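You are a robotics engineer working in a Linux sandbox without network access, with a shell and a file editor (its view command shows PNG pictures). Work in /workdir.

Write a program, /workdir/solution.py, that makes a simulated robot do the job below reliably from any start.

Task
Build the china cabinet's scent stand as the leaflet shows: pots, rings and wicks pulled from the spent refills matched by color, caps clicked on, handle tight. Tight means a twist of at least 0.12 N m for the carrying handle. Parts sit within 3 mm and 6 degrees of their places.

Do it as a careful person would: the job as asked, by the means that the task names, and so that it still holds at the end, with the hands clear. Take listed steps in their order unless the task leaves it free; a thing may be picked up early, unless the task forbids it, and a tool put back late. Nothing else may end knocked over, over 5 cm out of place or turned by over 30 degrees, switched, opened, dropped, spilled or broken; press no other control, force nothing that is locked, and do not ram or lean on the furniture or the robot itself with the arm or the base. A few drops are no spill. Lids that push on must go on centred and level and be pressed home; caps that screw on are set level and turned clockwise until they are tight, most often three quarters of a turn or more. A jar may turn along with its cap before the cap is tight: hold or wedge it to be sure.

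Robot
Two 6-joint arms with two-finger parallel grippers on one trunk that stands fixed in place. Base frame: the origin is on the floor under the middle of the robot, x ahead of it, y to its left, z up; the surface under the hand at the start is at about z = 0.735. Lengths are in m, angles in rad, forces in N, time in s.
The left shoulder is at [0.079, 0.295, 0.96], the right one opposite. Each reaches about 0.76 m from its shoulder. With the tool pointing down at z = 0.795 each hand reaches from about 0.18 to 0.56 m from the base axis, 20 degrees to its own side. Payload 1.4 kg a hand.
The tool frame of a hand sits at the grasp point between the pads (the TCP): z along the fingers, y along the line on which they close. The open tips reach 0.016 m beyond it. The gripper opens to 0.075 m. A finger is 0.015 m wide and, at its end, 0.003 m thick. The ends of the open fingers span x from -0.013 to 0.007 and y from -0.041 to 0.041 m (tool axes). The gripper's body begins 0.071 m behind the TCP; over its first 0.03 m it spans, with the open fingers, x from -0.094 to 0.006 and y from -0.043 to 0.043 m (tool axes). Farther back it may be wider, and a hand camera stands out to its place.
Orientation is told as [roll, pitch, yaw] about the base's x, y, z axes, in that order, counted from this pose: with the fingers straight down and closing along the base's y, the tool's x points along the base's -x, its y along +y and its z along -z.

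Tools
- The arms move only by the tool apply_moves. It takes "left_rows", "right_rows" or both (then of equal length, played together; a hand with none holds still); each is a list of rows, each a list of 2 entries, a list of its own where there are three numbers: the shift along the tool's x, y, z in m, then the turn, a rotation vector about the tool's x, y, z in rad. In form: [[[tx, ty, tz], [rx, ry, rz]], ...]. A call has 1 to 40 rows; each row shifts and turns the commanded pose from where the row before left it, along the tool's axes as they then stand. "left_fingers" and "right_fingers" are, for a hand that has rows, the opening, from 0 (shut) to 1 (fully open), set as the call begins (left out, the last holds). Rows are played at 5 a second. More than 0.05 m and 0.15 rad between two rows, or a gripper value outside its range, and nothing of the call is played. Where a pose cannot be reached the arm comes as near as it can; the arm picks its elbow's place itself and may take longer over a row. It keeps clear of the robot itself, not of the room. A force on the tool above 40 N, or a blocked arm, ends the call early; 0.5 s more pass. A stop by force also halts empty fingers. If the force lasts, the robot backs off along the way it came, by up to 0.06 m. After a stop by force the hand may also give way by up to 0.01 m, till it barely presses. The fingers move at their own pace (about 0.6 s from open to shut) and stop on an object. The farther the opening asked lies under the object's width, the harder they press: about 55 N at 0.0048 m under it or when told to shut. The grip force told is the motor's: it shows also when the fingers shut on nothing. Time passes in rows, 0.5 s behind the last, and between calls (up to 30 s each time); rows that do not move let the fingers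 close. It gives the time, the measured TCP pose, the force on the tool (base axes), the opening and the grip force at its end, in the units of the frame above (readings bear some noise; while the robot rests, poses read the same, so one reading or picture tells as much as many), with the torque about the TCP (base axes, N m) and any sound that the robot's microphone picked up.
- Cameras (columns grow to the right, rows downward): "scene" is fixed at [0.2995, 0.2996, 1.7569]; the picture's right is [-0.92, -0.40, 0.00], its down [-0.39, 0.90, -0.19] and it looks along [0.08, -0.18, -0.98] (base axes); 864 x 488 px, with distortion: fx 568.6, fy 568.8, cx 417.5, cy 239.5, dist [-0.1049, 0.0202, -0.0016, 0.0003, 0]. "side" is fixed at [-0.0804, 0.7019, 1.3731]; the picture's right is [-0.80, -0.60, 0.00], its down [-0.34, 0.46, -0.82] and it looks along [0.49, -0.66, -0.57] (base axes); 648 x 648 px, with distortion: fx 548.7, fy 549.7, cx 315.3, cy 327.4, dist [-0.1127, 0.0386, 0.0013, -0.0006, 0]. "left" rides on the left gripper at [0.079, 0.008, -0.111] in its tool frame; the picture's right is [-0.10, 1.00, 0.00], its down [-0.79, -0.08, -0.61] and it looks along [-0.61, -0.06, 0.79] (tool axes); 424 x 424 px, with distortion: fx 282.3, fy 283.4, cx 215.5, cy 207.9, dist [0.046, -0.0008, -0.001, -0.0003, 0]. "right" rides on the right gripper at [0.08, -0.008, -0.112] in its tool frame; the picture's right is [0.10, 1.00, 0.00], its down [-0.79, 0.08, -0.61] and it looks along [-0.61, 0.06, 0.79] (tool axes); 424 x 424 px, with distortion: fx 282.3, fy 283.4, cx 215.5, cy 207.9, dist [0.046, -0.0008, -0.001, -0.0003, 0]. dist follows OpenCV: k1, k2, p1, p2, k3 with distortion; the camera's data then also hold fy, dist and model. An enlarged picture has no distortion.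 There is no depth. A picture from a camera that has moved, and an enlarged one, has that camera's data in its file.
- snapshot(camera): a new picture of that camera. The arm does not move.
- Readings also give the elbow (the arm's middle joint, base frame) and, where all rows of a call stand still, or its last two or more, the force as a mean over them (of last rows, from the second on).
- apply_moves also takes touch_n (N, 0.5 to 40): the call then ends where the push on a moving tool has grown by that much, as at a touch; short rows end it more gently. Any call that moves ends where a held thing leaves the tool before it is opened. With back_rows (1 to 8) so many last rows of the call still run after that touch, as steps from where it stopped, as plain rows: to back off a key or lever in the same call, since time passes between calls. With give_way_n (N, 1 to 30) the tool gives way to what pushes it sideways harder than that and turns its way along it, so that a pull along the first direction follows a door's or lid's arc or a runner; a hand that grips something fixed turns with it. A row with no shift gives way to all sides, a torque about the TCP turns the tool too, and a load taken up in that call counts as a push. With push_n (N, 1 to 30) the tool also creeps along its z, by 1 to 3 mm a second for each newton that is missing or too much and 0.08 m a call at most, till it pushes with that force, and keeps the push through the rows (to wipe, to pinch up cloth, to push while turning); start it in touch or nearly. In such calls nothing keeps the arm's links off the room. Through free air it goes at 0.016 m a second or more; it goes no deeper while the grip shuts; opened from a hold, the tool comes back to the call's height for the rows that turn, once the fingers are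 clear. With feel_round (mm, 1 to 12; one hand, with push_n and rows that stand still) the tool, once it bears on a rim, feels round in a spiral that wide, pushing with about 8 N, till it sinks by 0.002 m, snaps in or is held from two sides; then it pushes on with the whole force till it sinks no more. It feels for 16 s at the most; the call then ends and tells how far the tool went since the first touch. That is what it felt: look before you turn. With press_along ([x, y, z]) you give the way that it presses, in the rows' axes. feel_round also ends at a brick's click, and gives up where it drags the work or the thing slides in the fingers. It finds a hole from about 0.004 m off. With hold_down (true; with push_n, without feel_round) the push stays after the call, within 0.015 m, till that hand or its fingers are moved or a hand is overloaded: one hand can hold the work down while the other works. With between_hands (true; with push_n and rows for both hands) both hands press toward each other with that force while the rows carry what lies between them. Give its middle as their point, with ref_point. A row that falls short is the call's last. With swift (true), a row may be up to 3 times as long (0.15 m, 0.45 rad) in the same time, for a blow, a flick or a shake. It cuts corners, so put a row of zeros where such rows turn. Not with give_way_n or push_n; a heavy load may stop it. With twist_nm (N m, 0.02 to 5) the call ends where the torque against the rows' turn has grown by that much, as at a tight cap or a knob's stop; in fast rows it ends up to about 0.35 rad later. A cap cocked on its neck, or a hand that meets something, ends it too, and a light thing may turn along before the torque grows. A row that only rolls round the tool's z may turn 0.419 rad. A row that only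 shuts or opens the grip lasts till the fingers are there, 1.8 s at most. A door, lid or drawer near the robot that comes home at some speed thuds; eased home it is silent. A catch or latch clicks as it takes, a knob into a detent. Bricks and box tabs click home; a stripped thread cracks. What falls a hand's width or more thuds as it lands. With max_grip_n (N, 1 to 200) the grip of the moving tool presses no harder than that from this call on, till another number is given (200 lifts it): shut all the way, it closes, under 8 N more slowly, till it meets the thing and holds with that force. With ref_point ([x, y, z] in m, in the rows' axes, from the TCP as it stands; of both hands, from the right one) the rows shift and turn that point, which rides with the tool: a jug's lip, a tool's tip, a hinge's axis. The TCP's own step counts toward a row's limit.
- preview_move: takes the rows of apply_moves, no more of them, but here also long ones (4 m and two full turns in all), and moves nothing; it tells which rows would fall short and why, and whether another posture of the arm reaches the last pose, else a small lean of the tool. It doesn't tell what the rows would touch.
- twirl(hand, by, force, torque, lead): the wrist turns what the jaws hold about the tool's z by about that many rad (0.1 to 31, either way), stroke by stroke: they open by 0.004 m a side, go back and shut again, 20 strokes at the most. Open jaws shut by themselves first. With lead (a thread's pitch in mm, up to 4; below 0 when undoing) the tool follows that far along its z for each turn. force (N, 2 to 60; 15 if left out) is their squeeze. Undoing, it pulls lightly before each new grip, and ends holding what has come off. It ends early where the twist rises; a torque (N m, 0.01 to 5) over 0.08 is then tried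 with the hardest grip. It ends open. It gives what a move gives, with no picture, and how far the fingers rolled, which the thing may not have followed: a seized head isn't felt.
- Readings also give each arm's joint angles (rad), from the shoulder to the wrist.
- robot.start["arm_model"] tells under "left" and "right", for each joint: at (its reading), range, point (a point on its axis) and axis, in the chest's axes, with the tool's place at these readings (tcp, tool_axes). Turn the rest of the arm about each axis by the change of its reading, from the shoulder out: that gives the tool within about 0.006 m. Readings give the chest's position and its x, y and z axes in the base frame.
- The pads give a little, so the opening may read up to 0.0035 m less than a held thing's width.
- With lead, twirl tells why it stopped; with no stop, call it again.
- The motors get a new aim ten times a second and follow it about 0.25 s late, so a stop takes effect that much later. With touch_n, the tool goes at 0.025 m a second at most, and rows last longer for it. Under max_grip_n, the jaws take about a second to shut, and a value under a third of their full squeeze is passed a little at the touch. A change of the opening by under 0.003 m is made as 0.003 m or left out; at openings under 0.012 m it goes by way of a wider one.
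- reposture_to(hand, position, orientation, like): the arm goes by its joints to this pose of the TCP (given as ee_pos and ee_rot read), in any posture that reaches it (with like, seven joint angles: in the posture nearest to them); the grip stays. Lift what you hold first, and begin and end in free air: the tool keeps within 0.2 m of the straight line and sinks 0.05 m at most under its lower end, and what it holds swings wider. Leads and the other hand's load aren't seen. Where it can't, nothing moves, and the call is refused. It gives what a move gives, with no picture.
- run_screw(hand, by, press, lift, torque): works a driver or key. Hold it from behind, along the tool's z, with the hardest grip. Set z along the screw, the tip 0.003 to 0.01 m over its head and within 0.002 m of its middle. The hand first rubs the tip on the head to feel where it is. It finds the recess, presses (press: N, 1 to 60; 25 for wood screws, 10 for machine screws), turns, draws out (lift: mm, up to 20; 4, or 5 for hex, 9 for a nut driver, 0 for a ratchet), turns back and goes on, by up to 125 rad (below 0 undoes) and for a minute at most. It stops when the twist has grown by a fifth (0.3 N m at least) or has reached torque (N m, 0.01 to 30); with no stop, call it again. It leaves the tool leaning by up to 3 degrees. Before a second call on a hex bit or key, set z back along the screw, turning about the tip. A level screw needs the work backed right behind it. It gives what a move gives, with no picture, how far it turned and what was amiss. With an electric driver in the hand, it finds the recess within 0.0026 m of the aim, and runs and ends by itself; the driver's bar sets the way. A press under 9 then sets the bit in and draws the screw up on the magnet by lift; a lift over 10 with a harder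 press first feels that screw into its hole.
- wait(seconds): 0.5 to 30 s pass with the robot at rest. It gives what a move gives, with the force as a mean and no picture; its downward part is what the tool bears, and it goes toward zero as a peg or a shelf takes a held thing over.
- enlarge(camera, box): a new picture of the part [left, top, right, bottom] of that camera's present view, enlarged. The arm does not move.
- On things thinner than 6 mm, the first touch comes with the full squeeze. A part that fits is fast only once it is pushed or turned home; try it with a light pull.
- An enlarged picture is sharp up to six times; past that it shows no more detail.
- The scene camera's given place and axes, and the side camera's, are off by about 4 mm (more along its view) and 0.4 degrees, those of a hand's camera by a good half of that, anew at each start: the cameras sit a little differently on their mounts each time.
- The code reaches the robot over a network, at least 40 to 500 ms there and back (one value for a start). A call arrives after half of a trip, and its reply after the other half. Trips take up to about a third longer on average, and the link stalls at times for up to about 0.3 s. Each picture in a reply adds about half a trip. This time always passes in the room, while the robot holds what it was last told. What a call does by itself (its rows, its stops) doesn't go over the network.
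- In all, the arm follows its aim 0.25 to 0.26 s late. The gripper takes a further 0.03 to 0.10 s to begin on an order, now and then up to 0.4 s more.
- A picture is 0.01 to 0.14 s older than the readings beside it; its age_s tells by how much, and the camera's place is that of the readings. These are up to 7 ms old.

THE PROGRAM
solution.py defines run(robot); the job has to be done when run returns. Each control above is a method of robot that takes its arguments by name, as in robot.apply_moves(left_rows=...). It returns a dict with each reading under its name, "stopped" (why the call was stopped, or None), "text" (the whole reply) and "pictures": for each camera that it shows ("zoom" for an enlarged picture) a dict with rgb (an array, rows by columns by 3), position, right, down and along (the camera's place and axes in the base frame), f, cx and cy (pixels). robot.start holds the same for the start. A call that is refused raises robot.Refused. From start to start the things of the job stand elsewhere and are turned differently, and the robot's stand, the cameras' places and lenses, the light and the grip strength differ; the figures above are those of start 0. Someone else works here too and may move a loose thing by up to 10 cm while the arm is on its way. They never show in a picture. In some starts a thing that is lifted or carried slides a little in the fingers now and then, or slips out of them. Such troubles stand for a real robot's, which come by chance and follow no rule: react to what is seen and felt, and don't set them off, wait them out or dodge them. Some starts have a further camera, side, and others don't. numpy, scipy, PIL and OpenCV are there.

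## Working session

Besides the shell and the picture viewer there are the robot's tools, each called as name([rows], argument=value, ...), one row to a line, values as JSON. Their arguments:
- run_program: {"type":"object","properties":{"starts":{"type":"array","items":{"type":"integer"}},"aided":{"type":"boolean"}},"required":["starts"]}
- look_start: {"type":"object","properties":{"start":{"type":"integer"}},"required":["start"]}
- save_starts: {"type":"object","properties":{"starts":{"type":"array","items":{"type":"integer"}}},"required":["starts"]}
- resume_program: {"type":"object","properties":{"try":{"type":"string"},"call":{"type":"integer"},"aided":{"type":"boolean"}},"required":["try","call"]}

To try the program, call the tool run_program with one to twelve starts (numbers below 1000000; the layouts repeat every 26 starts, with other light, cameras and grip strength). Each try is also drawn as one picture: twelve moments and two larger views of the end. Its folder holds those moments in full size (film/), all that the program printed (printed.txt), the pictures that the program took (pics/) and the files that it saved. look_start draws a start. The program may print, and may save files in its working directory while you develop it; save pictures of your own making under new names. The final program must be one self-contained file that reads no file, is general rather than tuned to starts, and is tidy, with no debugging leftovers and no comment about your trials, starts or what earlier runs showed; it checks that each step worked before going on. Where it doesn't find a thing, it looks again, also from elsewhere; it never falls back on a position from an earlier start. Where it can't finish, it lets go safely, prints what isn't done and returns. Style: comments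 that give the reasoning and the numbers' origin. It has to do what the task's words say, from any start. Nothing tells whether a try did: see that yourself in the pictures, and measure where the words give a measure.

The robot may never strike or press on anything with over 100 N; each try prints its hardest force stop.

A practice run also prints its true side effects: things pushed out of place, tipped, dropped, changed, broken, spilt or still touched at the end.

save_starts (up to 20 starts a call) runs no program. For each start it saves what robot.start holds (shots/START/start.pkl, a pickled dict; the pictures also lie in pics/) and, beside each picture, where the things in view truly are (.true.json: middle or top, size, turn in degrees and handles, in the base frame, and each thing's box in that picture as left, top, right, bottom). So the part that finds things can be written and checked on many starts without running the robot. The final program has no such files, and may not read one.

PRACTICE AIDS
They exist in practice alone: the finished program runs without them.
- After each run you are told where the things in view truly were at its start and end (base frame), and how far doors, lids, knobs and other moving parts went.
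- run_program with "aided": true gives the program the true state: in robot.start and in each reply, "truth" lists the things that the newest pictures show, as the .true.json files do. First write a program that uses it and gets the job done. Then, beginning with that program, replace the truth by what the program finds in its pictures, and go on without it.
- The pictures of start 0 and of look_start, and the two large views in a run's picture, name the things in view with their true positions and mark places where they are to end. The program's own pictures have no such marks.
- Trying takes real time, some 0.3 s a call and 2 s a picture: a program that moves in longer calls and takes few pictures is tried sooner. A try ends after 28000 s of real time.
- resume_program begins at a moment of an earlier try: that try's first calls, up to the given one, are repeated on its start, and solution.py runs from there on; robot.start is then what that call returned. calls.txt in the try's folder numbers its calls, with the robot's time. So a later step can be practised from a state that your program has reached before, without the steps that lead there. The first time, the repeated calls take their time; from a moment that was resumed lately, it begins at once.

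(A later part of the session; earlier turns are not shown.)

```bash
cd /workdir; cat src/c_room.py src/f_plan.py
```

```text
# ------------------------------------------------------------------ clearances
# The room is a cloud of surface points; a hand is a few convex pieces.

BEVELS = unit([d for d in np.ndindex(3, 3, 3) if d != (1, 1, 1)] - np.ones(3))


class Convex:
    """The hull of corners given in mm, as a set of bounding planes."""

    def __init__(self, corners):
        self.corners = np.array(corners, float) * MM
        facets = np.unique(ConvexHull(self.corners).equations[:, :3].round(3), axis=0)
        self.normals = np.vstack([unit(facets), BEVELS])
        self.extent = (self.corners @ self.normals.T).max(0)
        # Points on its skin, about 1 cm apart, for when it is the obstacle.
        grid = np.stack(np.meshgrid(*[np.linspace(a, b, int((b - a) / 0.01) + 2) for a, b in
                                      zip(self.corners.min(0), self.corners.max(0))]), -1).reshape(-1, 3)
        self.skin = np.vstack([self.corners, grid[np.abs(self.distance(grid) + 0.002) < 0.005]])

    def distance(self, points):
        """Never more than the true distance; negative inside."""
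        return (points @ self.normals.T - self.extent).max(-1)

    def hides(self, eye, points, margin):
        """Which lines from the eye to the points pass through it."""
        slope, room = (points - eye) @ self.normals.T + 1e-12, self.extent + margin - self.normals @ eye
        cut = room / slope
        return np.where(slope < 0, cut, 0).max(1) < np.minimum(np.where(slope > 0, cut, 1).min(1), 1)


def block(xs, ys, zs):
    return [(x, y, z) for x in xs for y in ys for z in zs]


def drum(x, radius, zs):
    return [(x + radius * e[0], radius * e[1], z) for e in spokes(8) for z in zs]


# Tool frame, mm, from the gripper's given sizes and from pictures of it. A finger's y counts outward from its pad.
FINGER = [Convex(block((-6, 6.5), (0, 3.5), [16]) + block((-26, 6.5), (0, 8), [-12])),
          Convex(block((-26, 6.5), (0, 8), [-12]) + block((-50, 6.5), (0, 20), [-42])),
          Convex(block((-50, 6.5), (0, 20), [-42]) + block((-88, 6.5), (0, 27), (-58, -71)))]
HOUSING = [Convex(block((-94, 6.5), (-46, 46), (-68, -88))),
           Convex(drum(-44, 33, (-88, -198)) + block([-90], (-20, 20), (-88, -112))),
           Convex(block((-15, 80), (-12, 12), (-119, -132))),
           Convex(block((73, 101), (-20, 20), (-105, -136)))]
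FINGER_CORNERS = np.unique(np.vstack([c.corners for c in FINGER]), axis=0)
HOUSING_CORNERS = np.vstack([c.corners for c in HOUSING])
LINK_RADIUS = 0.042
DECK = Convex(block((-150, 165), (-435, 435), (700, 828)))  # the robot's own, triangulated in two cameras


def whole_hand(finger, housing, opening):
    finger = finger + [0, opening / 2, 0]
    return np.vstack([finger, finger * [1, -1, 1], housing])


def finger_gaps(points, opening):
    """Distances from points in the tool frame to the fingers."""
    folded = np.c_[points[:, 0], np.abs(points[:, 1]) - opening / 2, points[:, 2]]
    return np.concatenate([c.distance(folded) for c in FINGER])


def link_points(base, q):
    """Points along the upper arm, the forearm, the wrist and the wrist's motor."""
    _, points, axes = forward(base, q)
    knots = np.vstack([points[1:5], points[4] - 0.065 * axes[4]])
    return np.vstack([np.linspace(a, b, n) for a, b, n in zip(knots, knots[1:], (8, 8, 3, 3))])


class Thing:
    """A part; its frame has its origin at the foot and z along its axis."""

    def __init__(self, solid, pose, colour=None):
        self.solid, self.pose, self.colour = solid, pose, colour
        self.home, self.away = None, False  # where a refill has to stand again, and whether it was taken from there
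        self.perched = False  # on the stand, but not home
        self.contents = []  # the wick and the cap of a pot that has left its ring

    def __str__(self):
        return f"{self.colour or ''} {self.solid.name}".strip()

    @property
    def middle(self):
        return self.pose(UP * self.solid.height / 2)

    @property
    def upright(self):
        return self.pose.z[2] > 0.9

    def looks(self, any_way):
        """What to look for, as (solid, upright). Caps roll about; the rest stands unless it has fallen."""
        may_lie = any_way or self.solid is CAP or self.away or self.pose and not self.upright
        return [(self.solid, True)] * (self.solid is not WICK) + [(self.solid, False)] * bool(may_lie)

    def found_at(self, pose):
        """A spin about its own axis can't be seen; as long as the thing stands, it is taken to last."""
        if self.pose and self.upright and pose.z[2] > 0.9:
            pose = Pose(pose.p, swing(self.pose.z, pose.z) @ self.pose.R)
        self.pose = pose
        if self.upright and not self.away:
            self.home = Pose(pose.p, swing(pose.z, UP) @ pose.R)


class Room:
    """What is known of the table and of how far the work has got."""

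    def __init__(self):
        self.stand = self.mat = self.leaflet = None
        self.loose, self.built = [], []  # things on the table, and on the stand
        self.turns, self.tight = 0.0, False  # of the handle
        self.shunned = []  # poses of the tool that have led to a setback
        self.refuted = []  # things as they were thought to be, where a close look has not found them so
        # Things whose place is not known; at first, all that the leaflet lists.
        self.missing = [Thing(solid, None, colour) for solid in (POT, REFILL) for colour in HUES]
        self.missing += [Thing(solid, None) for solid in (CAP, CAP, CAP, CAP, HANDLE)]

    @property
    def things(self):
        return self.loose + self.built

    def placed(self, solid, colour=None):
        return next((t for t in self.built if t.solid is solid and t.colour == colour), None)

    def move_stand(self, pose):
        for thing in self.built:
            thing.pose = pose @ self.stand.inv() @ thing.pose
        self.stand = pose

    def unseat(self, pot):
        """A pot that has left its ring is sought as one piece with what was in it."""
        pot.contents += [t for t in self.built if t.colour == pot.colour and t is not pot]
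        pot.solid = CAPPED if any(t.solid is CAP for t in pot.contents) else POT
        self.built = [t for t in self.built if t.colour != pot.colour]
        self.missing.append(pot)
        for thing in self.loose:
            thing.perched = False

    def reseat(self, pot):
        """Back in its ring it counts as its parts again. A wick with no cap over it may have fallen out meanwhile."""
        for part in pot.contents:
            part.pose, part.perched = pot.pose + UP * (part.pose.p - pot.pose.p), pot.solid is POT
            (self.loose if part.perched else self.built).append(part)
        pot.solid, pot.contents = POT, []

    def doubt(self, solid, pose):
        """What is taken off the score of a match that has been refuted. Rival readings of
        one object, such as a cap standing or lying, score within about 0.05 of each other."""
        return 0.06 * sum(t.solid is solid and norm(t.middle - pose(UP * solid.height / 2)) < 0.02
                          and angle_between(t.pose.z, pose.z) < 30 * DEG for t in self.refuted)

    def ring(self, colour):
        return self.stand @ Pose(np.r_[RING_CORNERS[colour], 0] * RING_OUT)

    def ground(self, points, margin=0.0):
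        """Height of the table, the mat or the rings under the points."""
        def over(pose, half):
            return (np.abs(pose.inv()(points)[..., :2]) < half + margin).all(-1)

        return np.where(over(self.stand, PLATE_HALF), PLATE_Z + RING_TOP,
                        np.where(over(self.mat, MAT_HALF), MAT_Z, TABLE_Z))

    def resting(self, solid, pose):
        """Where a lying part comes to rest, tipped over the edge of the plate or the mat as far as its weight sinks."""
        weight, across = pose(solid.skin.mean(0)), unit(cross(UP, pose.z))
        poses = [pose.moved(np.r_[ZERO, tilt * across], weight) for tilt in span(18 * DEG, 1.5 * DEG)]
        rises = [(np.minimum(self.ground(skin), PLATE_Z) - skin[:, 2]).max() for skin in (p(solid.skin) for p in poses)]
        return poses[np.argmin(rises)] + UP * min(rises)


class Space:
    """What one arm has to keep clear of."""

    FAR = 0.03  # gaps are not told apart beyond this

    def __init__(self, room, arm, without=(), other=True):
        self.room, self.arm = room, arm
        cloud = [t.pose(t.solid.skin) for t in room.things if t not in without]
        cloud += [room.stand(STUD.skin)] + ([room.leaflet(LEAFLET_SKIN)] if room.leaflet else [])
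        self.cloud = np.vstack(cloud + ([arm.other.skin()] if other else []))

    def gap(self, q, tool, opening, load=None, grazing=1):
        """The least distance from the arm, and from a load (solid, pose in the tool), to anything.
        The fingers' height over the ground counts `grazing` times."""
        local = tool.inv()(self.cloud)
        near = local[(np.abs(local - [0, 0, -0.09]) < [0.135, opening / 2 + 0.075, 0.135]).all(1)]
        corners = tool(whole_hand(FINGER_CORNERS, HOUSING_CORNERS, opening))
        links = link_points(self.arm.base, q)
        own, links = np.vstack([links[:8], self.arm.base - np.outer((0.04, 0.08, 0.12), UP)]), links[5:]
        high = self.cloud[self.cloud[:, 2] > links[:, 2].min() - LINK_RADIUS - self.FAR]
        gaps = [finger_gaps(near, opening)] + [c.distance(near) for c in HOUSING]
        heights = corners[:, 2] - self.room.ground(corners, 0.005)
        heights[:2 * len(FINGER_CORNERS)] *= grazing
        gaps += [heights, DECK.distance(corners), cdist(corners, own) - LINK_RADIUS,
                 cdist(links, high) - LINK_RADIUS, links[:, 2] - PLATE_Z - LINK_RADIUS]
        if load:
            solid, held = load
            skin = (tool @ held)(solid.skin[::3])
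            gaps += [solid.distance(held.inv()(local)), skin[:, 2] - self.room.ground(skin, 0.005), DECK.distance(skin)]
        return min(g.min(initial=self.FAR) for g in gaps)

    def blindness(self, tool, point):
        """The cost of something in the hand camera's line of sight to a point; none from 15 mm beside it."""
        eye = (tool @ self.arm.camera).p
        ahead, cloud = unit(point - eye), self.cloud - eye
        between = cloud[(cloud @ ahead > 0) & (cloud @ ahead < norm(point - eye) - 0.015)]
        return 4 * ramp(norm(cross(between, ahead)).min(initial=self.FAR), 0.015, 0.003)

    def route(self, start, goal, opening, load):
        """A clear way between two postures, as joint angles close together: the straight one,
        else one that swings up or in at either end. None if there is none."""
        def gap(q):
            return self.gap(q, self.arm.true_at(q), opening, load)

        ends = [min(gap(q) - MM, 0.02) for q in (start, goal)]
        chance = np.random.default_rng(0)
        for draw in range(150):  # ever wider detours, up to 0.45 rad of the shoulder
            size = min(0.12 * draw, 0.45)
            detour = size * (np.array([0, -0.9, 0.3, 0.2, 0, 0])
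                             + chance.normal(size=(2, 6)) * min(draw / 12, 1) * [0.5, 0.5, 0.8, 0.8, 0.4, 0.4])
            knots = np.clip([start, start + detour[0], goal + detour[1], goal], Q_LOW, Q_HIGH)
            knots[0] = start
            for _ in range(2):  # cut the corners, as the arm will
                inner = np.stack([0.8 * knots[:-1] + 0.2 * knots[1:], 0.2 * knots[:-1] + 0.8 * knots[1:]], 1)
                knots = np.vstack([start, inner.reshape(-1, 6), goal])
            travelled = np.r_[0, np.cumsum(np.abs(np.diff(knots, axis=0)) @ JOINT_SWEEP + 1e-9)]
            at = np.linspace(0, travelled[-1], int(travelled[-1] / 0.02) + 2)
            way = np.stack([np.interp(at, travelled, column) for column in knots.T], 1)
            # The gap asked for grows from what the ends have to 2 cm; at need 1 cm will do.
            wanted = np.minimum(ends[0] + 0.12 * at, ends[1] + 0.12 * at[::-1]).clip(max=0.02 if draw < 80 else 0.01)
            if all(gap(way[i]) >= wanted[i] for i in chance.permutation(len(way))):
                return way
        return None


# ------------------------------------------------------------------- planning

# Where along its axis a part is taken, how wide it is there, and how much wider the fingers open.
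GRIPS = {POT: (0.033, 0.043, 0.018), REFILL: (0.083, 0.007, 0.020), WICK: (0.078, 0.007, 0.020),
         BOTTLE: (0.064, 0.019, 0.018), CAP: (0.021, 0.0315, 0.018), HANDLE: (0.114, 0.0286, 0.020),
         CAPPED: (0.033, 0.043, 0.018)}
# The same lower down: a fallen refill may rest on its top, and a fallen handle's knob may lie between the pots.
LOW_GRIPS = {REFILL: (0.024, 0.0414, 0.018), BOTTLE: (0.024, 0.0414, 0.018), HANDLE: (0.028, 0.011, 0.020)}
# How far over its seat a part meets the ring, mouth, neck or stud, and from where it is lined up.
# Lower down, the handle's foot would be seen against the stud's disc, which looks just like it.
ENTRY = {POT: (RING_TOP, 0.03), WICK: (0.052, 0.065), REFILL: (0, 0.08), BOTTLE: (0, 0.03), CAP: (0.009, 0.045),
         HANDLE: (0.008, 0.055), CAPPED: (RING_TOP, 0.03)}
STAND_OFF = 0.055  # the hand looks from this far before it goes in, and leaves as far
LIFT = 0.04
RAKE_OPENING = 0.013  # the fingers make a groove that a cap stays in
SPINS = np.arange(0, 360, 12) * DEG
LEANS = np.array([0, 10, 20, 27, 33, 39, 45, 52, -12, -25, -40]) * DEG  # beyond 52 the camera meets the table
# Costs: 1 is a gap of 6 mm, or a joint at the end of its range. An extra move of a thing counts as MOVE.
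MOVE, NOTHING = 1.5, (np.inf, None)

# One move of a thing: an arm takes it with `grip` (the tool in the thing's frame) and carries
# it until the tool is at `rest`, or to its seat if that is None. `cost` covers all from there on.
Way = namedtuple("Way", "cost arm grip rest")
Jaws = namedtuple("Jaws", "least most opening")


def grip_figures(solid, upright=True):
    return (GRIPS if upright or solid not in (REFILL, BOTTLE) else LOW_GRIPS)[solid]


def grip_pose(solid, lean, upright=True):
    """A lean about the closing line keeps the pads flat on the part. On a lying part the hand
    stays far enough back for the fingertips to clear the ground."""
    grip = Pose(UP * grip_figures(solid, upright)[0], hand_down(0, lean))
    return grip if upright else grip.back(max(0.023 - solid.radius, 0))


def jaws_for(solid, grip):
    """The least and the most that the jaws can have between them, and their opening for that.
    Across its corners a cap is 15 mm longer than it is wide, and the handle's knob 4 mm."""
    _, least, more = (LOW_GRIPS if solid in LOW_GRIPS and grip.p[2] < 0.7 * solid.height else GRIPS)[solid]
    most = least + min(0.03 * abs(grip.R[2, 1]), 0.015 if solid is CAP else 0.004)
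    return Jaws(least, most, most + more)


def cheapest(options, surcharge, least=0.0):
    """The best of (cost, item) pairs, once a surcharge is added that is slow to work out.
    The search ends when no surcharge above `least` could do better."""
    best = NOTHING
    for cost, item in sorted(options, key=lambda option: option[0]):
        if cost + least >= best[0]:
            break
        more, result = surcharge(item)
        if cost + more < best[0]:
            best = cost + more, result
    return best


def narrowness(gap):
    """The cost of a gap. After a close look the hand is right to 2 mm, so less is ruled out."""
    return np.inf if gap < 2 * MM else 2 * (max(0.013 - gap, 0) / 0.01) ** 2


def best_tool(space, options, stations, sight=None, gripping=True):
    """The best of (cost, tool pose) pairs. stations(tool) lists the (tool, opening, load)
    that the hand passes through for it; all have to be within reach and clear.
    sight(tool) gives the pose from which the hand looks first, and the point that it has to see."""
    reachable = []
    for cost, tool in options:
        slant = abs(tool.R[2, 1]) * gripping  # fingers that close on a slant roll a lying thing away
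        if slant < 0.3 and tool.z[2] < -0.3 and space.arm.joints_for(tool, 0.02) is not None:
            postures = [space.arm.joints_for(station[0], 0.02) for station in stations(tool)]
            if all(q is not None for q in postures):
                # A pose within 35 mm or 20 degrees of one that has failed is tried only for want of a better.
                cost += 2 * sum(norm(tool.since(p) * [1, 1, 1, 0.1, 0.1, 0.1]) < 0.035 for p in space.room.shunned)
                reachable.append((cost + 6 * slant ** 2 + max(map(awkwardness, postures)), (tool, postures)))

    def surcharge(item):
        gap = Space.FAR
        for q, station in zip(item[1], stations(item[0])):
            gap = min(gap, space.gap(q, *station, grazing=4))
            if narrowness(gap) == np.inf:
                break
        return narrowness(gap) + (space.blindness(*sight(item[0])) if sight and gap > 0 else 0), item[0]

    return cheapest(reachable, surcharge, 0.1)


def plan_pick(space, options, opening):
    """The best pose for a grasp, with its way in and the lift."""
    return best_tool(space, options, lambda tool: [(tool.back(d), opening, None) for d in (0, 0.02, STAND_OFF)]
                     + [(tool + UP * LIFT, opening, None)], lambda tool: (tool.back(STAND_OFF), tool.p))


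def plan_place(space, options, solid, held, hover=0.03):
    """The best pose for letting go, with the way down and the opened hand's way out."""
    width = jaws_for(solid, held.inv()).most
    return best_tool(space, options, lambda tool: [(tool.back(d), width + 0.013, None) for d in (0, 0.02, STAND_OFF)]
                     + [(tool + UP * hover, width, (solid, held))],
                     lambda tool: (tool + UP * hover, tool(held.p) + UP * hover))


def round_axis(pose, grip, spins=SPINS):
    """A grip on a turned part, from every side."""
    return [(0, pose.spun(spin) @ grip) for spin in spins]


class Planner:
    """Works out, backward from its seat, the moves that bring a thing there: it may have
    to be stood up first, and before that to be laid where and how a hand can stand it up."""

    def __init__(self, room, arms, thing, under=()):
        self.room, self.thing, self.solid, self.under = room, thing, thing.solid, under
        self.spaces = {arm: Space(room, arm, [thing], other=False) for arm in arms}

    def spots(self, arm):
        """Places on the mat that are clear of everything, each with its cost for an arm."""
        others = np.vstack([t.pose(t.solid.skin[::4]) for t in self.room.things if t is not self.thing])
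        spots = self.room.mat(lattice(span(0.12, 0.03), span(0.36, 0.03), [0]))
        spots = spots[self.room.ground(spots, 0.03) == MAT_Z]
        clear, far = cdist(spots[:, :2], others[:, :2]).min(1), norm((spots - arm.base)[:, :2])
        costs = 10 * np.maximum(0.08 - clear, 0) + 3 * np.abs(far - 0.42)
        return [(costs[i], tuple(spots[i])) for i in np.flatnonzero((clear > 0.04) & (far < 0.62))]

    def take(self, pose, ways):
        """The best of the ways for the thing at a pose, with the tool's pose for the grasp."""
        spins = SPINS
        if pose.z[2] < 0.9:  # on a lying thing the fingers have to close about level
            spins = np.arctan2(pose.R[2, 1], pose.R[2, 0]) + np.array([-12, 0, 12, 168, 180, 192]) * DEG

        def surcharge(way):
            opening = jaws_for(self.solid, way.grip).opening
            cost, tool = plan_pick(self.spaces[way.arm], round_axis(pose, way.grip, spins), opening)
            return cost, (way, tool)

        return cheapest([(way.cost, way) for way in ways], surcharge, 0.2)

    def seating(self, seat, grips):
        """The ways to put the thing on its seat, one for each arm and grip that can."""
        ways = []
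        for arm in self.spaces:
            space = Space(self.room, arm, [self.thing, *self.under], other=False)
            for cost, grip in grips:
                more, _ = plan_place(space, round_axis(seat, grip), self.solid, grip.inv(), ENTRY[self.solid][1])
                ways.append(Way(cost + more, arm, grip, None))
        return [way for way in ways if way.cost < np.inf]

    def standing(self, later):
        """Ways to stand the thing where one of the later ways can take it. A lying thing is
        taken with the hand leaning one way, and set down with the hand leaning the other."""
        onward = cache(lambda spot: self.take(Pose(spot), later)[0])
        least, ways = min((way.cost for way in later), default=np.inf), []
        for arm, space in self.spaces.items():
            for lean in (10, 27, 42, 52) if self.thing.upright else (46, 52, -40):
                grip = grip_pose(self.solid, lean * DEG, self.thing.upright)

                def surcharge(spot):
                    cost, tool = plan_place(space, round_axis(Pose(spot), grip), self.solid, grip.inv())
                    return cost + (onward(spot) if tool else 0), tool

                cost, rest = cheapest(self.spots(arm), surcharge, least + 1)
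                ways.append(Way(MOVE + cost, arm, grip, rest))
        return [way for way in ways if way.cost < np.inf]

    def laying(self, later):
        """The best way to lay a lying thing where a later way can take it or, failing that, just
        nearer. A cap and the handle's knob are so nearly balls that the jaws hold them askew; that
        lets the arm take them from its own side, at full stretch, or from beside an obstacle."""
        solid, height = self.solid, grip_figures(self.solid, False)[0]
        yaw = np.arctan2(*self.thing.pose.z[[1, 0]])
        holds = [(height, askew) for askew in YAWS if abs(np.sin(askew)) < {CAP: 2, HANDLE: 0.9}.get(solid, 0.1)]
        if solid is HANDLE:
            holds += product(LOW_GRIPS[HANDLE][0] + np.array([0.007, -0.006]), (0, np.pi))
        least = min((way.cost for way in later), default=0)
        onward = cache(lambda spot, i: min(self.take(lying(solid, spot, YAWS[i], height), later)[0] - least, 5))
        grasps, clearing = [], max(0.0215 - solid.radius, 0)  # the tips reach 16 mm beyond the grasp point
        for (arm, space), (at, askew) in product(self.spaces.items(), holds):
            point = self.thing.pose(UP * at)
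            to_thing = lying(solid, point - UP * solid.radius, yaw, at).inv()
            tools = [(100 * more, Pose(point, hand_down(yaw + askew, lean * DEG)).back(clearing + more))
                     for lean in (10, 17, 24, 32, 38, 43, 47, 50) for more in (0, 0.004)]
            cost, tool = plan_pick(space, tools, jaws_for(solid, to_thing @ tools[0][1]).opening)
            # The hold is surest square on, and near the weight.
            grasps.append((cost + 2 * min(abs(np.sin(askew)), 0.6) + 30 * (height - at), (arm, tool, to_thing)))

        def surcharge(grasp):
            arm, tool, to_thing = grasp
            grip = to_thing @ tool

            def there(place):
                spot, i = place
                rest = lying(solid, spot, YAWS[i], height) @ grip
                cost = plan_place(self.spaces[arm], [(0, rest)], solid, grip.inv())[0]
                if cost < np.inf:  # it may come to lie a little askew
                    cost += np.mean([onward(spot, k % len(YAWS)) for k in (i - 1, i, i + 1)])
                return cost, rest

            places = [(cost, (spot, i)) for cost, spot in self.spots(arm) for i in range(len(YAWS))]
            cost, rest = cheapest(places, there, 1.5)
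            return MOVE + least + cost, (Way(cost, arm, grip, rest), tool)

        return cheapest(grasps, surcharge, MOVE + least + 2.5)

    def raking(self):
        """For a lying thing that is too far to grip: an arm, the pose in which its fingers lie
        over the thing with their tips behind it, and the stroke that draws it nearer. Rolled
        to the side, the hand can lie flatter and so reaches up to 5 cm farther."""
        middle, skin, plans = self.thing.middle, self.thing.pose(self.solid.skin), []
        for arm, space in self.spaces.items():
            out, options = unit(flat(middle - arm.base)), []
            behind = min(((skin - middle) @ out).max(), 0.022)
            for lean, roll, more in product(range(42, 73, 5), (0, 45, -45, 90, -90), (0.006, 0, -0.005)):
                axes = hand_down(np.arctan2(out[1], out[0]), lean * DEG)
                tool = Pose(middle + (behind + more) * out + UP * 0.04, axes).spun(roll * DEG).back(0.016)
                for _ in range(6):  # down until it touches
                    tool = tool + UP * -finger_gaps(tool.inv()(skin), RAKE_OPENING).min()
                options.append((lean / 20 - 200 * more, tool))
            stroke = -0.04 * out
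            path = ZERO, stroke, UP * 0.025, stroke + UP * 0.025
            cost, tool = best_tool(space, options, lambda tool: [(tool + p, RAKE_OPENING, None) for p in path],
                                   gripping=False)
            plans.append((cost, tool and (arm, tool, stroke)))
        return min(plans, key=lambda plan: plan[0])[1]

    def first_move(self, seat, leans):
        """The way and the grasp to begin with; None if there is none. `leans` lists (cost, lean) for the seat."""
        def seating(upright):
            return self.seating(seat, [(cost, grip_pose(self.solid, lean, upright)) for cost, lean in leans])

        # A refill can only be pulled apart when it is held by its wick, so a fallen one is stood up first.
        ways = seating(self.thing.upright) if self.thing.upright or self.solid is not REFILL else []
        best, least = self.take(self.thing.pose, ways), min((way.cost for way in ways), default=0)
        if best[0] > least + MOVE + 1 and self.solid is not WICK:
            ways = self.standing(seating(True))
            best = min(best, self.take(self.thing.pose, ways), key=lambda option: option[0])
            if best[0] > min((way.cost for way in ways), default=0) + MOVE + 2 and not self.thing.upright:
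                best = min(best, self.laying(ways), key=lambda option: option[0])
        return best[1]
```

```bash
cd /workdir; cat src/e_sight.py
```

```text
# ---------------------------------------------------------------------- sight

AREA = np.array([[0.17, -0.55], [0.97, 0.65]])  # the part of the table that is searched
REACH = 0.76  # of an arm from its shoulder, as given
YAWS = np.arange(0, 360, 15) * DEG
ON_GROUND = spreads([0.01, 0.01, 1e-5], [1e-5, 1e-5, 0.1])
# The height on a part's axis of what catches the eye (mouth, collar, knob, colour), standing and lying.
EYE_CATCHERS = {POT: (0.06, 0.025), REFILL: (0.061, 0.066), BOTTLE: (0.061, 0.055), HANDLE: (0.12, 0.114),
                CAP: (0.035, 0.021), WICK: (0.08, 0.068), CAPPED: (0.086, 0.025)}
LIKELY = 0.58  # parts rate 0.65 to 0.95 from above, other things up to 0.6
Match = namedtuple("Match", "merit score pose look spot")  # the merit is the score less any doubt


def from_above(view, closer=()):
    """A view redrawn at 1 mm a pixel as if its camera looked straight down; the enlarged
    pictures in `closer` add detail. Each has its own exposure, which is evened out."""
    eye, size = view.pose.p, np.round((AREA[1] - AREA[0]) / MM).astype(int)
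    grid = lattice(*(AREA[1, i] - np.arange(size[i]) * MM for i in (0, 1)), [MAT_Z]).reshape(*size, 3)
    coarse, seen = view.sample(view.pixel(grid), view.rgb), view.inside(grid, 1)
    rgb = np.where(seen[..., None], coarse, np.median(view.rgb, (0, 1)).astype(np.uint8))
    for tile in closer:
        within = tile.inside(grid, 1) & seen
        fine = tile.sample(tile.pixel(grid), tile.rgb)[within]
        rgb[within] = np.clip(fine * (coarse[within].mean(0) / fine.mean(0)), 0, 255)
    cy, cx = (AREA[1] - eye[:2]) / MM
    f = (eye[2] - MAT_Z) / MM
    return View(dict(rgb=rgb, position=eye, right=-EYE[1], down=-EYE[0], along=-UP, f=f, cx=cx, cy=cy))


def grey_of(view, points):
    """The median colour at points of which most are on the bare mat."""
    return np.median(view.sample(view.pixel(points[view.inside(points)])[None])[0], 0)


def lying(solid, point, yaw, at):
    """The pose of a part on its side, with height `at` of its axis over a point on the ground."""
    R = turn(UP * yaw) @ turn([0, np.pi / 2, 0])
    return Pose(point + UP * solid.radius - R[:, 2] * at, R)


def ring_shift(view, stand, pivot):
    """First guess for a hand not yet calibrated: the turn about the camera that best lays
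    the rings of the model on their colours. 40 px are 8 degrees."""
    shifts = lattice(span(40, 2.0), span(40, 2.0))
    blurred, score = cv2.GaussianBlur(view.smooth, (0, 0), 2.5), 0
    for colour, corner in RING_CORNERS.items():
        hue = np.clip(blurred @ HUES[colour].astype(np.float32), 0, 40)
        for radius, sign in ((0.022, 1), (0.010, -1)):
            uv = view.pixel(stand(np.r_[corner, 0] * RING_OUT + radius * spokes(16) + 0.005 * UP))
            score = score + sign * view.sample(uv[None] + shifts[:, None], hue).sum(1)
    rotation = cross(unit(stand.p - view.pose.p), view.ray(view.pixel(stand.p) + shifts[np.argmax(score)]))
    return np.r_[cross(rotation, pivot - view.pose.p), rotation]


class Eyes:
    """Finds the things in the room, and the hands among them."""

    def __init__(self, robot, room, arms):
        self.robot, self.room, self.arms = robot, room, arms
        self.latest = None  # the clues of the last close look

    # ---- the whole table

    def overview(self):
        """The scene camera's view from above, made of enlarged tiles of about 1 mm a pixel that overlap by 6 %."""
        wide = picture(self.robot, "scene")
        uv = wide.pixel(lattice(*(np.arange(*AREA[:, i], 0.02) for i in (0, 1)), [MAT_Z]))
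        limit = np.array([wide.width, wide.height])
        tile = limit * min(1, 1.1 * wide.f[0] * MM / wide.depth(UP * MAT_Z + [0.45, 0, 0]))
        low, high = np.maximum(uv.min(0), 0), np.minimum(uv.max(0), limit)
        counts = np.ceil((high - low - 0.06 * tile) / (0.94 * tile)).astype(int)
        corners = lattice(*(np.linspace(low[i], high[i] - tile[i], counts[i]) for i in (0, 1))).clip(0, limit - tile)
        corners = [c for c in corners if ((uv > c) & (uv < c + tile)).all(1).mean() > 0.03]
        tiles = [picture(self.robot, "scene", [int(v) for v in (*c, *(c + tile))]) for c in corners]
        return from_above(wide, tiles)

    def find_fixtures(self, top):
        """The stand by its four rings, the mat round it, and the leaflet behind."""
        room = self.room
        clues = Clues(top, grey_of(top, lattice(np.arange(0.28, 0.58, 0.01), span(0.33, 0.01), [MAT_Z])), 4)

        def find(what, marks, edges, middle, yaws, half):
            shifts = lattice(span(half[0], 0.006), span(half[1], 0.006), [0])
            score, pose = clues.search(marks, [Pose(middle).spun(yaw) for yaw in yaws * DEG], shifts)
            fit = Fit(top, edges, pose, ON_GROUND, (6, 4, 3, 2))
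            if score < 0.45 or fit.share < 0.35:
                raise Trouble(f"the {what} is not to be seen")
            return fit.pose

        # The stand is sought wherever both hands can work on it, the leaflet on the table beyond that.
        room.stand = find("stand", stand_marks, stand_edges, [0.45, 0, PLATE_Z], np.arange(0, 360, 6), (0.2, 0.3))
        room.mat = find("mat", mat_marks, mat_edges, flat(room.stand.p) + UP * MAT_Z, span(10, 1), (0.1, 0.2))
        room.leaflet = find("leaflet", leaflet_marks, leaflet_edges, [0.74, 0, TABLE_Z], span(40, 2), (0.18, 0.35))

    def mat_grey(self, view):
        """The median colour of the mat; most of it is bare."""
        return grey_of(view, self.room.mat(lattice(span(0.14, 0.01), span(0.38, 0.01), [0])))

    def known(self, plate):
        """Clouds of points on all that is no missing part; of the stand, the plate or only the stud."""
        room, end, rise = self.room, 1.05 * LEAFLET_HALF * EYE[1], 1.4 * LEAFLET_RISE  # with its title and its prop
        return [room.stand(lattice(*[[-PLATE_HALF, PLATE_HALF]] * 2, [0]) if plate else STUD.skin),
                room.leaflet([end - 0.005 * EYE[0], -end - 0.005 * EYE[0], rise + end, rise - end]),
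                *(t.pose(t.solid.skin) for t in room.things)]

    def spots(self, clues):
        """Pixels that catch the eye, on the table and within the arms' reach."""
        catchy, spots = np.maximum(blur(clues.maps[BUSY], 6), 0.6 * blur(clues.maps[TINTED], 2.5)), []
        while catchy.max() > 0.45:
            v, u = np.unravel_index(catchy.argmax(), catchy.shape)
            cv2.circle(catchy, (int(u), int(v)), 22, 0, -1)
            spots.append((u, v))
        points = [clues.view.on_plane(uv, MAT_Z) for uv in spots]
        return [uv for uv, point in zip(spots, points) if self.room.mat.inv()(point)[0] > TABLE_EDGE
                and any(norm(flat(point - arm.base)) < REACH for arm in self.arms)]

    def match(self, clues, solid, uv, upright):
        """How well a standing or lying part explains a spot."""
        def best(poses, reach):
            shifts, matches = lattice(span(reach, 0.002), span(reach, 0.002), [0]), []
            for score, pose in (clues.search(solid.marks, [pose], shifts) for pose in poses):
                score *= clues.view.inside(pose(solid.skin)).mean()
                matches.append(Match(score - self.room.doubt(solid, pose), score, pose, (solid, upright), uv))
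            return max(matches, key=lambda match: match.merit)

        at = EYE_CATCHERS[solid][not upright]
        point = clues.view.on_plane(uv, MAT_Z + (at if upright else solid.radius))
        point[2] = min(self.room.ground(point, 4 * MM), PLATE_Z + RING_TOP * (not upright))
        match = best([Pose(point)] if upright else [lying(solid, point, yaw, at) for yaw in YAWS], 0.012)
        if not upright and solid.height > 0.07:  # a long part needs finer turns
            turns = np.outer(span(10 * DEG, 2 * DEG), np.r_[ZERO, UP])
            poses = [match.pose.moved(twist, match.pose(UP * at)) for twist in turns]
            match = best([self.room.resting(solid, pose) for pose in poses] if solid is HANDLE else poses, 0.008)
        return match

    def find_parts(self, top, on_stand=False):
        """Looks for what is missing. Look-alikes are sought together, the easiest first, and
        then shared out by shape, by hue, and by where each was last."""
        room = self.room
        note('top', self, top)
        clues = Clues(top, self.mat_grey(top), 1)
        spots = self.spots(clues)
        for kinds in ([POT, CAPPED], [REFILL, BOTTLE], [CAP, HANDLE], list(EYE_CATCHERS)):
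            any_way = WICK in kinds  # the last round is for all that is still missing, however it lies
            wanted = [t for t in room.missing if t.solid in kinds]
            # Where something else stood that no hand has touched, that is what stands there.
            others = [t.pose(t.solid.skin) for t in room.missing if t.solid not in kinds and t.pose and not t.away]
            plate = not on_stand and not any(t.away for t in wanted)  # what was carried may have fallen on it
            known = [top.outline(cloud) for cloud in self.known(plate) + others]
            looks = {t: t.looks(any_way) for t in wanted}
            matches = []
            for uv in spots:
                for solid, upright in product(kinds, (True, False)):
                    if any((solid, upright) in looks[t] for t in wanted) and not within(known, uv):
                        # A lying cap passes for a standing one, too; that saves trying every turn at every spot.
                        if upright or solid is not CAP or matches[-1].score > 0.5:
                            matches.append(self.match(clues, solid, uv, upright))
            matches.sort(key=lambda match: -match.merit)
            rows = []  # for each object, its best match as each wanted thing
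            for _, score, pose, (solid, _), uv in matches:
                pixels = uv, top.pixel(pose(UP * EYE_CATCHERS[solid][1]))
                if score > LIKELY and not any(within(known, pixel) for pixel in pixels):
                    note('found', solid, score, pose)
                    known.append(top.outline(pose(solid.skin)))
                    own = [m for m in matches if m.spot == uv or within(known[-1:], m.spot)]
                    none = Match(0, 0, pose, None, uv)
                    rows.append([next((m for m in own if m.look in looks[t]), none) for t in wanted])
            if rows:
                merits = [[m.merit + self.tint(clues, t.solid, m.pose, t.colour)
                           - (0.3 * norm(m.pose.p - t.pose.p) if t.pose else 0) for t, m in zip(wanted, row)]
                          for row in rows]
                for i, k in zip(*linear_sum_assignment(merits, maximize=True)):
                    if rows[i][k].score > LIKELY - 0.15:
                        wanted[k].found_at(rows[i][k].pose)
                        room.missing.remove(wanted[k])
                        room.loose.append(wanted[k])

    @staticmethod
    def tint(clues, solid, pose, colour):
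        """How strongly a part's coloured zone shows a hue: about 1 in plain view."""
        points = pose(solid.coloured(pose.inv()(clues.view.pose.p)))
        if not len(points):
            return 0
        chroma = clues.view.sample(clues.view.pixel(points)[None], clues.chroma)[0].mean(0)
        return min(norm(chroma) / 0.3, 1) * (unit(chroma) @ HUES[colour])

    # ---- close looks

    def unhidden(self, arm, but=None):
        """A test for Fit: which points neither a hand nor any other part hides."""
        parts = [(t.solid, t.pose, t in self.room.built) for t in self.room.things if t is not but]
        parts += [(a.thing.solid, a.pose @ a.held, False) for a in self.arms if a.thing and a.thing is not but]

        def shown(view, points):
            hidden = np.zeros(len(points), bool)
            for hand in self.arms:
                if hand is arm or but and hand.thing is but:
                    hidden |= hand.hides(view, points)
            for solid, pose, landmark in parts:
                margin, gap = OWN_SKIN if landmark else (MM, 0)
                hidden |= solid.hides(pose.inv()(view.pose.p), pose.inv()(points), margin, gap)
            return ~hidden

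        return shown

    def stand_model(self, eye):
        """The edges of the stand and of the pots that sit in it."""
        pots = [self.room.stand.inv() @ t.pose for t in self.room.built if t.solid is POT]
        return np.vstack([stand_edges(eye)] + [posed_edges(POT.edges(pot.inv()(eye)), pot) for pot in pots])

    def check_stand(self, top):
        """Follows the stand if it has been shifted or turned."""
        room = self.room

        def fit_from(pose):
            was = room.stand
            room.move_stand(pose)
            fit = Fit(top, self.stand_model, pose, ON_GROUND, (6, 4, 3, 2), shown=self.unhidden(None))
            room.move_stand(was)
            return fit

        fit = fit_from(room.stand)
        if fit.share < 0.5:  # someone may have moved it by up to 10 cm
            poses, shifts = [room.stand.spun(yaw) for yaw in span(np.pi, 4 * DEG)], span(0.12, 0.005)
            _, pose = Clues(top, self.mat_grey(top), 4).search(stand_marks, poses, lattice(shifts, shifts, [0]))
            fit = max(fit, fit_from(pose), key=lambda fit: fit.share)
        note('check', self, fit)
        if fit.share > 0.4 and norm(fit.pose.since(room.stand) * [1, 1, 1, 0, 0, PLATE_HALF]) > 1.5 * MM:
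            room.move_stand(fit.pose)

    def check_pots(self, top):
        """Sees whether each seated pot is still in its ring; what falls on one can knock it out."""
        room, clues = self.room, Clues(top, self.mat_grey(top), 1)
        floor = np.vstack([radius * spokes(int(radius * 1500)) for radius in (0.004, 0.008, 0.012)])
        for pot in [t for t in room.built if t.solid in (POT, CAPPED)]:
            reads = clues.read(pot.pose(floor), np.arange(TINTED + 1)[:, None], ZERO[None])
            # Of this sum of edges, glints and colour, the bare marble makes about 0.4 and a pot 0.8 or more.
            if reads[:WAYS].max(0).mean() + 3 * reads[[BUSY, TINTED]].max(0).mean() < 0.65:
                note('unseated', pot)
                room.unseat(pot)
            else:
                room.reseat(pot)

    def sight_stand(self, arm):
        """Finds the hand from the stand."""
        view = arm.look()
        before = snap(self, arm)
        shown = self.unhidden(arm)
        # The pots have half a millimetre of play, which is several pixels from close by.
        located = arm.locate(view, self.stand_model, self.room.stand, lambda v, p: shown(v, p) & (v.depth(p) > 0.085))
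        note('stand', self, arm, view, located, before)
        if located is None:
            raise Trouble("the stand is not where it was")

    def close_look(self, arm, thing, pose, pivot, turns, shifts, spread):
        """Finds a part near a pose: first among turns about the pivot and shifts, then by its edges.
        Gives the share of its edges that were found, and its pose."""
        solid, shown = thing.solid, self.unhidden(arm, thing)
        reach = np.abs(shifts).max() + 4 * MM
        view = arm.look((pose(solid.skin[::5])[:, None] + reach * BEVELS).reshape(-1, 3))
        clues = self.latest = Clues(view, arm.grey, 3)
        twists, spins = np.c_[0 * turns, turns], [0]
        if solid is CAP:  # its slots are the best that a mirror has to show, but their spin is not known
            spins, about = np.arange(6) * SLOT_PITCH / 6, np.r_[cross(pose.z, pivot - pose.p), pose.z]
            spread = spread + np.outer(about, about) * (5 * DEG) ** 2
        # Of matches that are about as good, the one nearest to what was expected.
        prior = np.linalg.inv(spread)
        distance = ((twists @ prior) * twists).sum(1)[:, None] + ((shifts @ prior[:3, :3]) * shifts).sum(1)
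        guesses = []
        for spin, (twist, handicap) in product(spins, zip(twists, 0.015 * np.minimum(distance, 6))):
            scores = clues.rate(solid.close_marks, pose.spun(spin).moved(twist, pivot), shifts, shown)
            k = (scores - handicap).argmax()
            guesses.append((scores[k] - handicap[k], spin, np.r_[shifts[k], twist[3:]]))
        guesses = sorted(guesses, key=lambda guess: -guess[0])[:3 * len(spins)]
        # A mirror's outline is faint, and what it reflects is often taken for it: the handle's size tells no distance.
        fits = [Fit(view, solid.close_edges, pose.spun(spin), spread, (8, 6, 4, 3, 2), pivot, shown, start,
                    ranging=solid is not HANDLE) for _, spin, start in guesses]
        fit = max(fits, key=lambda fit: fit.share - 0.01 * fit.twist @ prior @ fit.twist)
        note('close', self, arm, view, thing, pose, pivot, turns, shifts, spread, guesses[0][0], fits, fit)
        # A cap is so full of reflections that half of any model's edges find a partner on it.
        found = fit.share + min(guesses[0][0], fit.share + 0.3) > (1.34 if solid is CAP else 1.0)
        glimpse = fit.count < len(solid.close_edges(pose.inv()(view.pose.p))) / 6
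        return (fit.share, fit.pose) if found and not glimpse else (0, None)

    def inspect(self, arm, thing, tilt=1 * DEG):
        """Looks at a part before the hand goes in. Its pose is then right as the hand has it."""
        eye = (arm.pose @ arm.camera).p
        ahead = unit(thing.middle - eye)
        across = unit(cross(ahead, UP))
        # The scene camera and the hand may each be off by some millimetres; together, by 15 at the most.
        shifts = lattice(span(0.015, 0.0015), span(0.012, 0.0015), span(0.01, 0.01))
        shifts = shifts @ [across, cross(across, ahead), ahead]
        pose, handed = thing.pose, arm.other.thing is thing
        if thing.upright or handed:
            spread = spreads(np.array([6, 6, 4 if handed else 2]) * MM, tilt)
            guesses = [(pose, lattice(*[span(tilt, 6 * DEG)] * 2, [0]), spread)]
        else:  # it may lie level, or be propped on the mat's edge or on its neck; a stout part may be end for end
            level = span(24, 8)[:, None] * DEG * UP, spreads(np.array([6, 6, 2]) * MM, np.array([3, 3, 12]) * DEG)
            propped = lattice([-18, -9, 9, 18], span(24, 12)) * DEG @ [unit(cross(UP, pose.z)), UP]
            guesses = [(pose, *level), (pose, propped, spreads(np.array([8, 8, 4]) * MM, 12 * DEG))]
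            guesses += [(pose.moved(np.r_[ZERO, np.pi * UP], thing.middle), *level)] * (thing.solid in (CAP, POT))
        best, found = 0, None
        for pose, turns, spread in guesses:
            if best < 0.68:  # a better fit than that needs no second guess
                share, pose = self.close_look(arm, thing, pose, thing.middle, turns, shifts, spread)
                if share > best + 0.03:
                    best, found = share, pose
        if found is None:
            self.room.refuted.append(copy.copy(thing))
            raise Trouble(f"the {thing} is not where it was")
        thing.found_at(found)

    def check_colour(self, thing):
        """From above, a part's colour may have been hidden. The last close look settles it."""
        if thing.solid in (POT, REFILL):
            colour = max(HUES, key=lambda name: self.tint(self.latest, thing.solid, thing.pose, name))
            twin = next((t for t in self.room.loose if t.solid is thing.solid and t.colour == colour), thing)
            thing.colour, twin.colour = twin.colour, thing.colour

    def in_hand(self, arm):
        """Finds how the held part sits. The pads leave it free to slide, and to turn about their line."""
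        tool = arm.pose
        shifts = lattice(span(0.0075, 0.0015), [0], span(0.0075, 0.0015)) @ tool.R.T
        turns = span(12 * DEG, 2 * DEG)[:, None] * tool.R[:, 1]
        spread = spreads(np.array([2, 0.5, 2]) * MM, np.array([1.5, 3, 1.5]) * DEG, tool.R)
        _, pose = self.close_look(arm, arm.thing, tool @ arm.held, tool.p, turns, shifts, spread)
        if pose is not None:
            arm.held = tool.inv() @ pose
        return pose is not None
```

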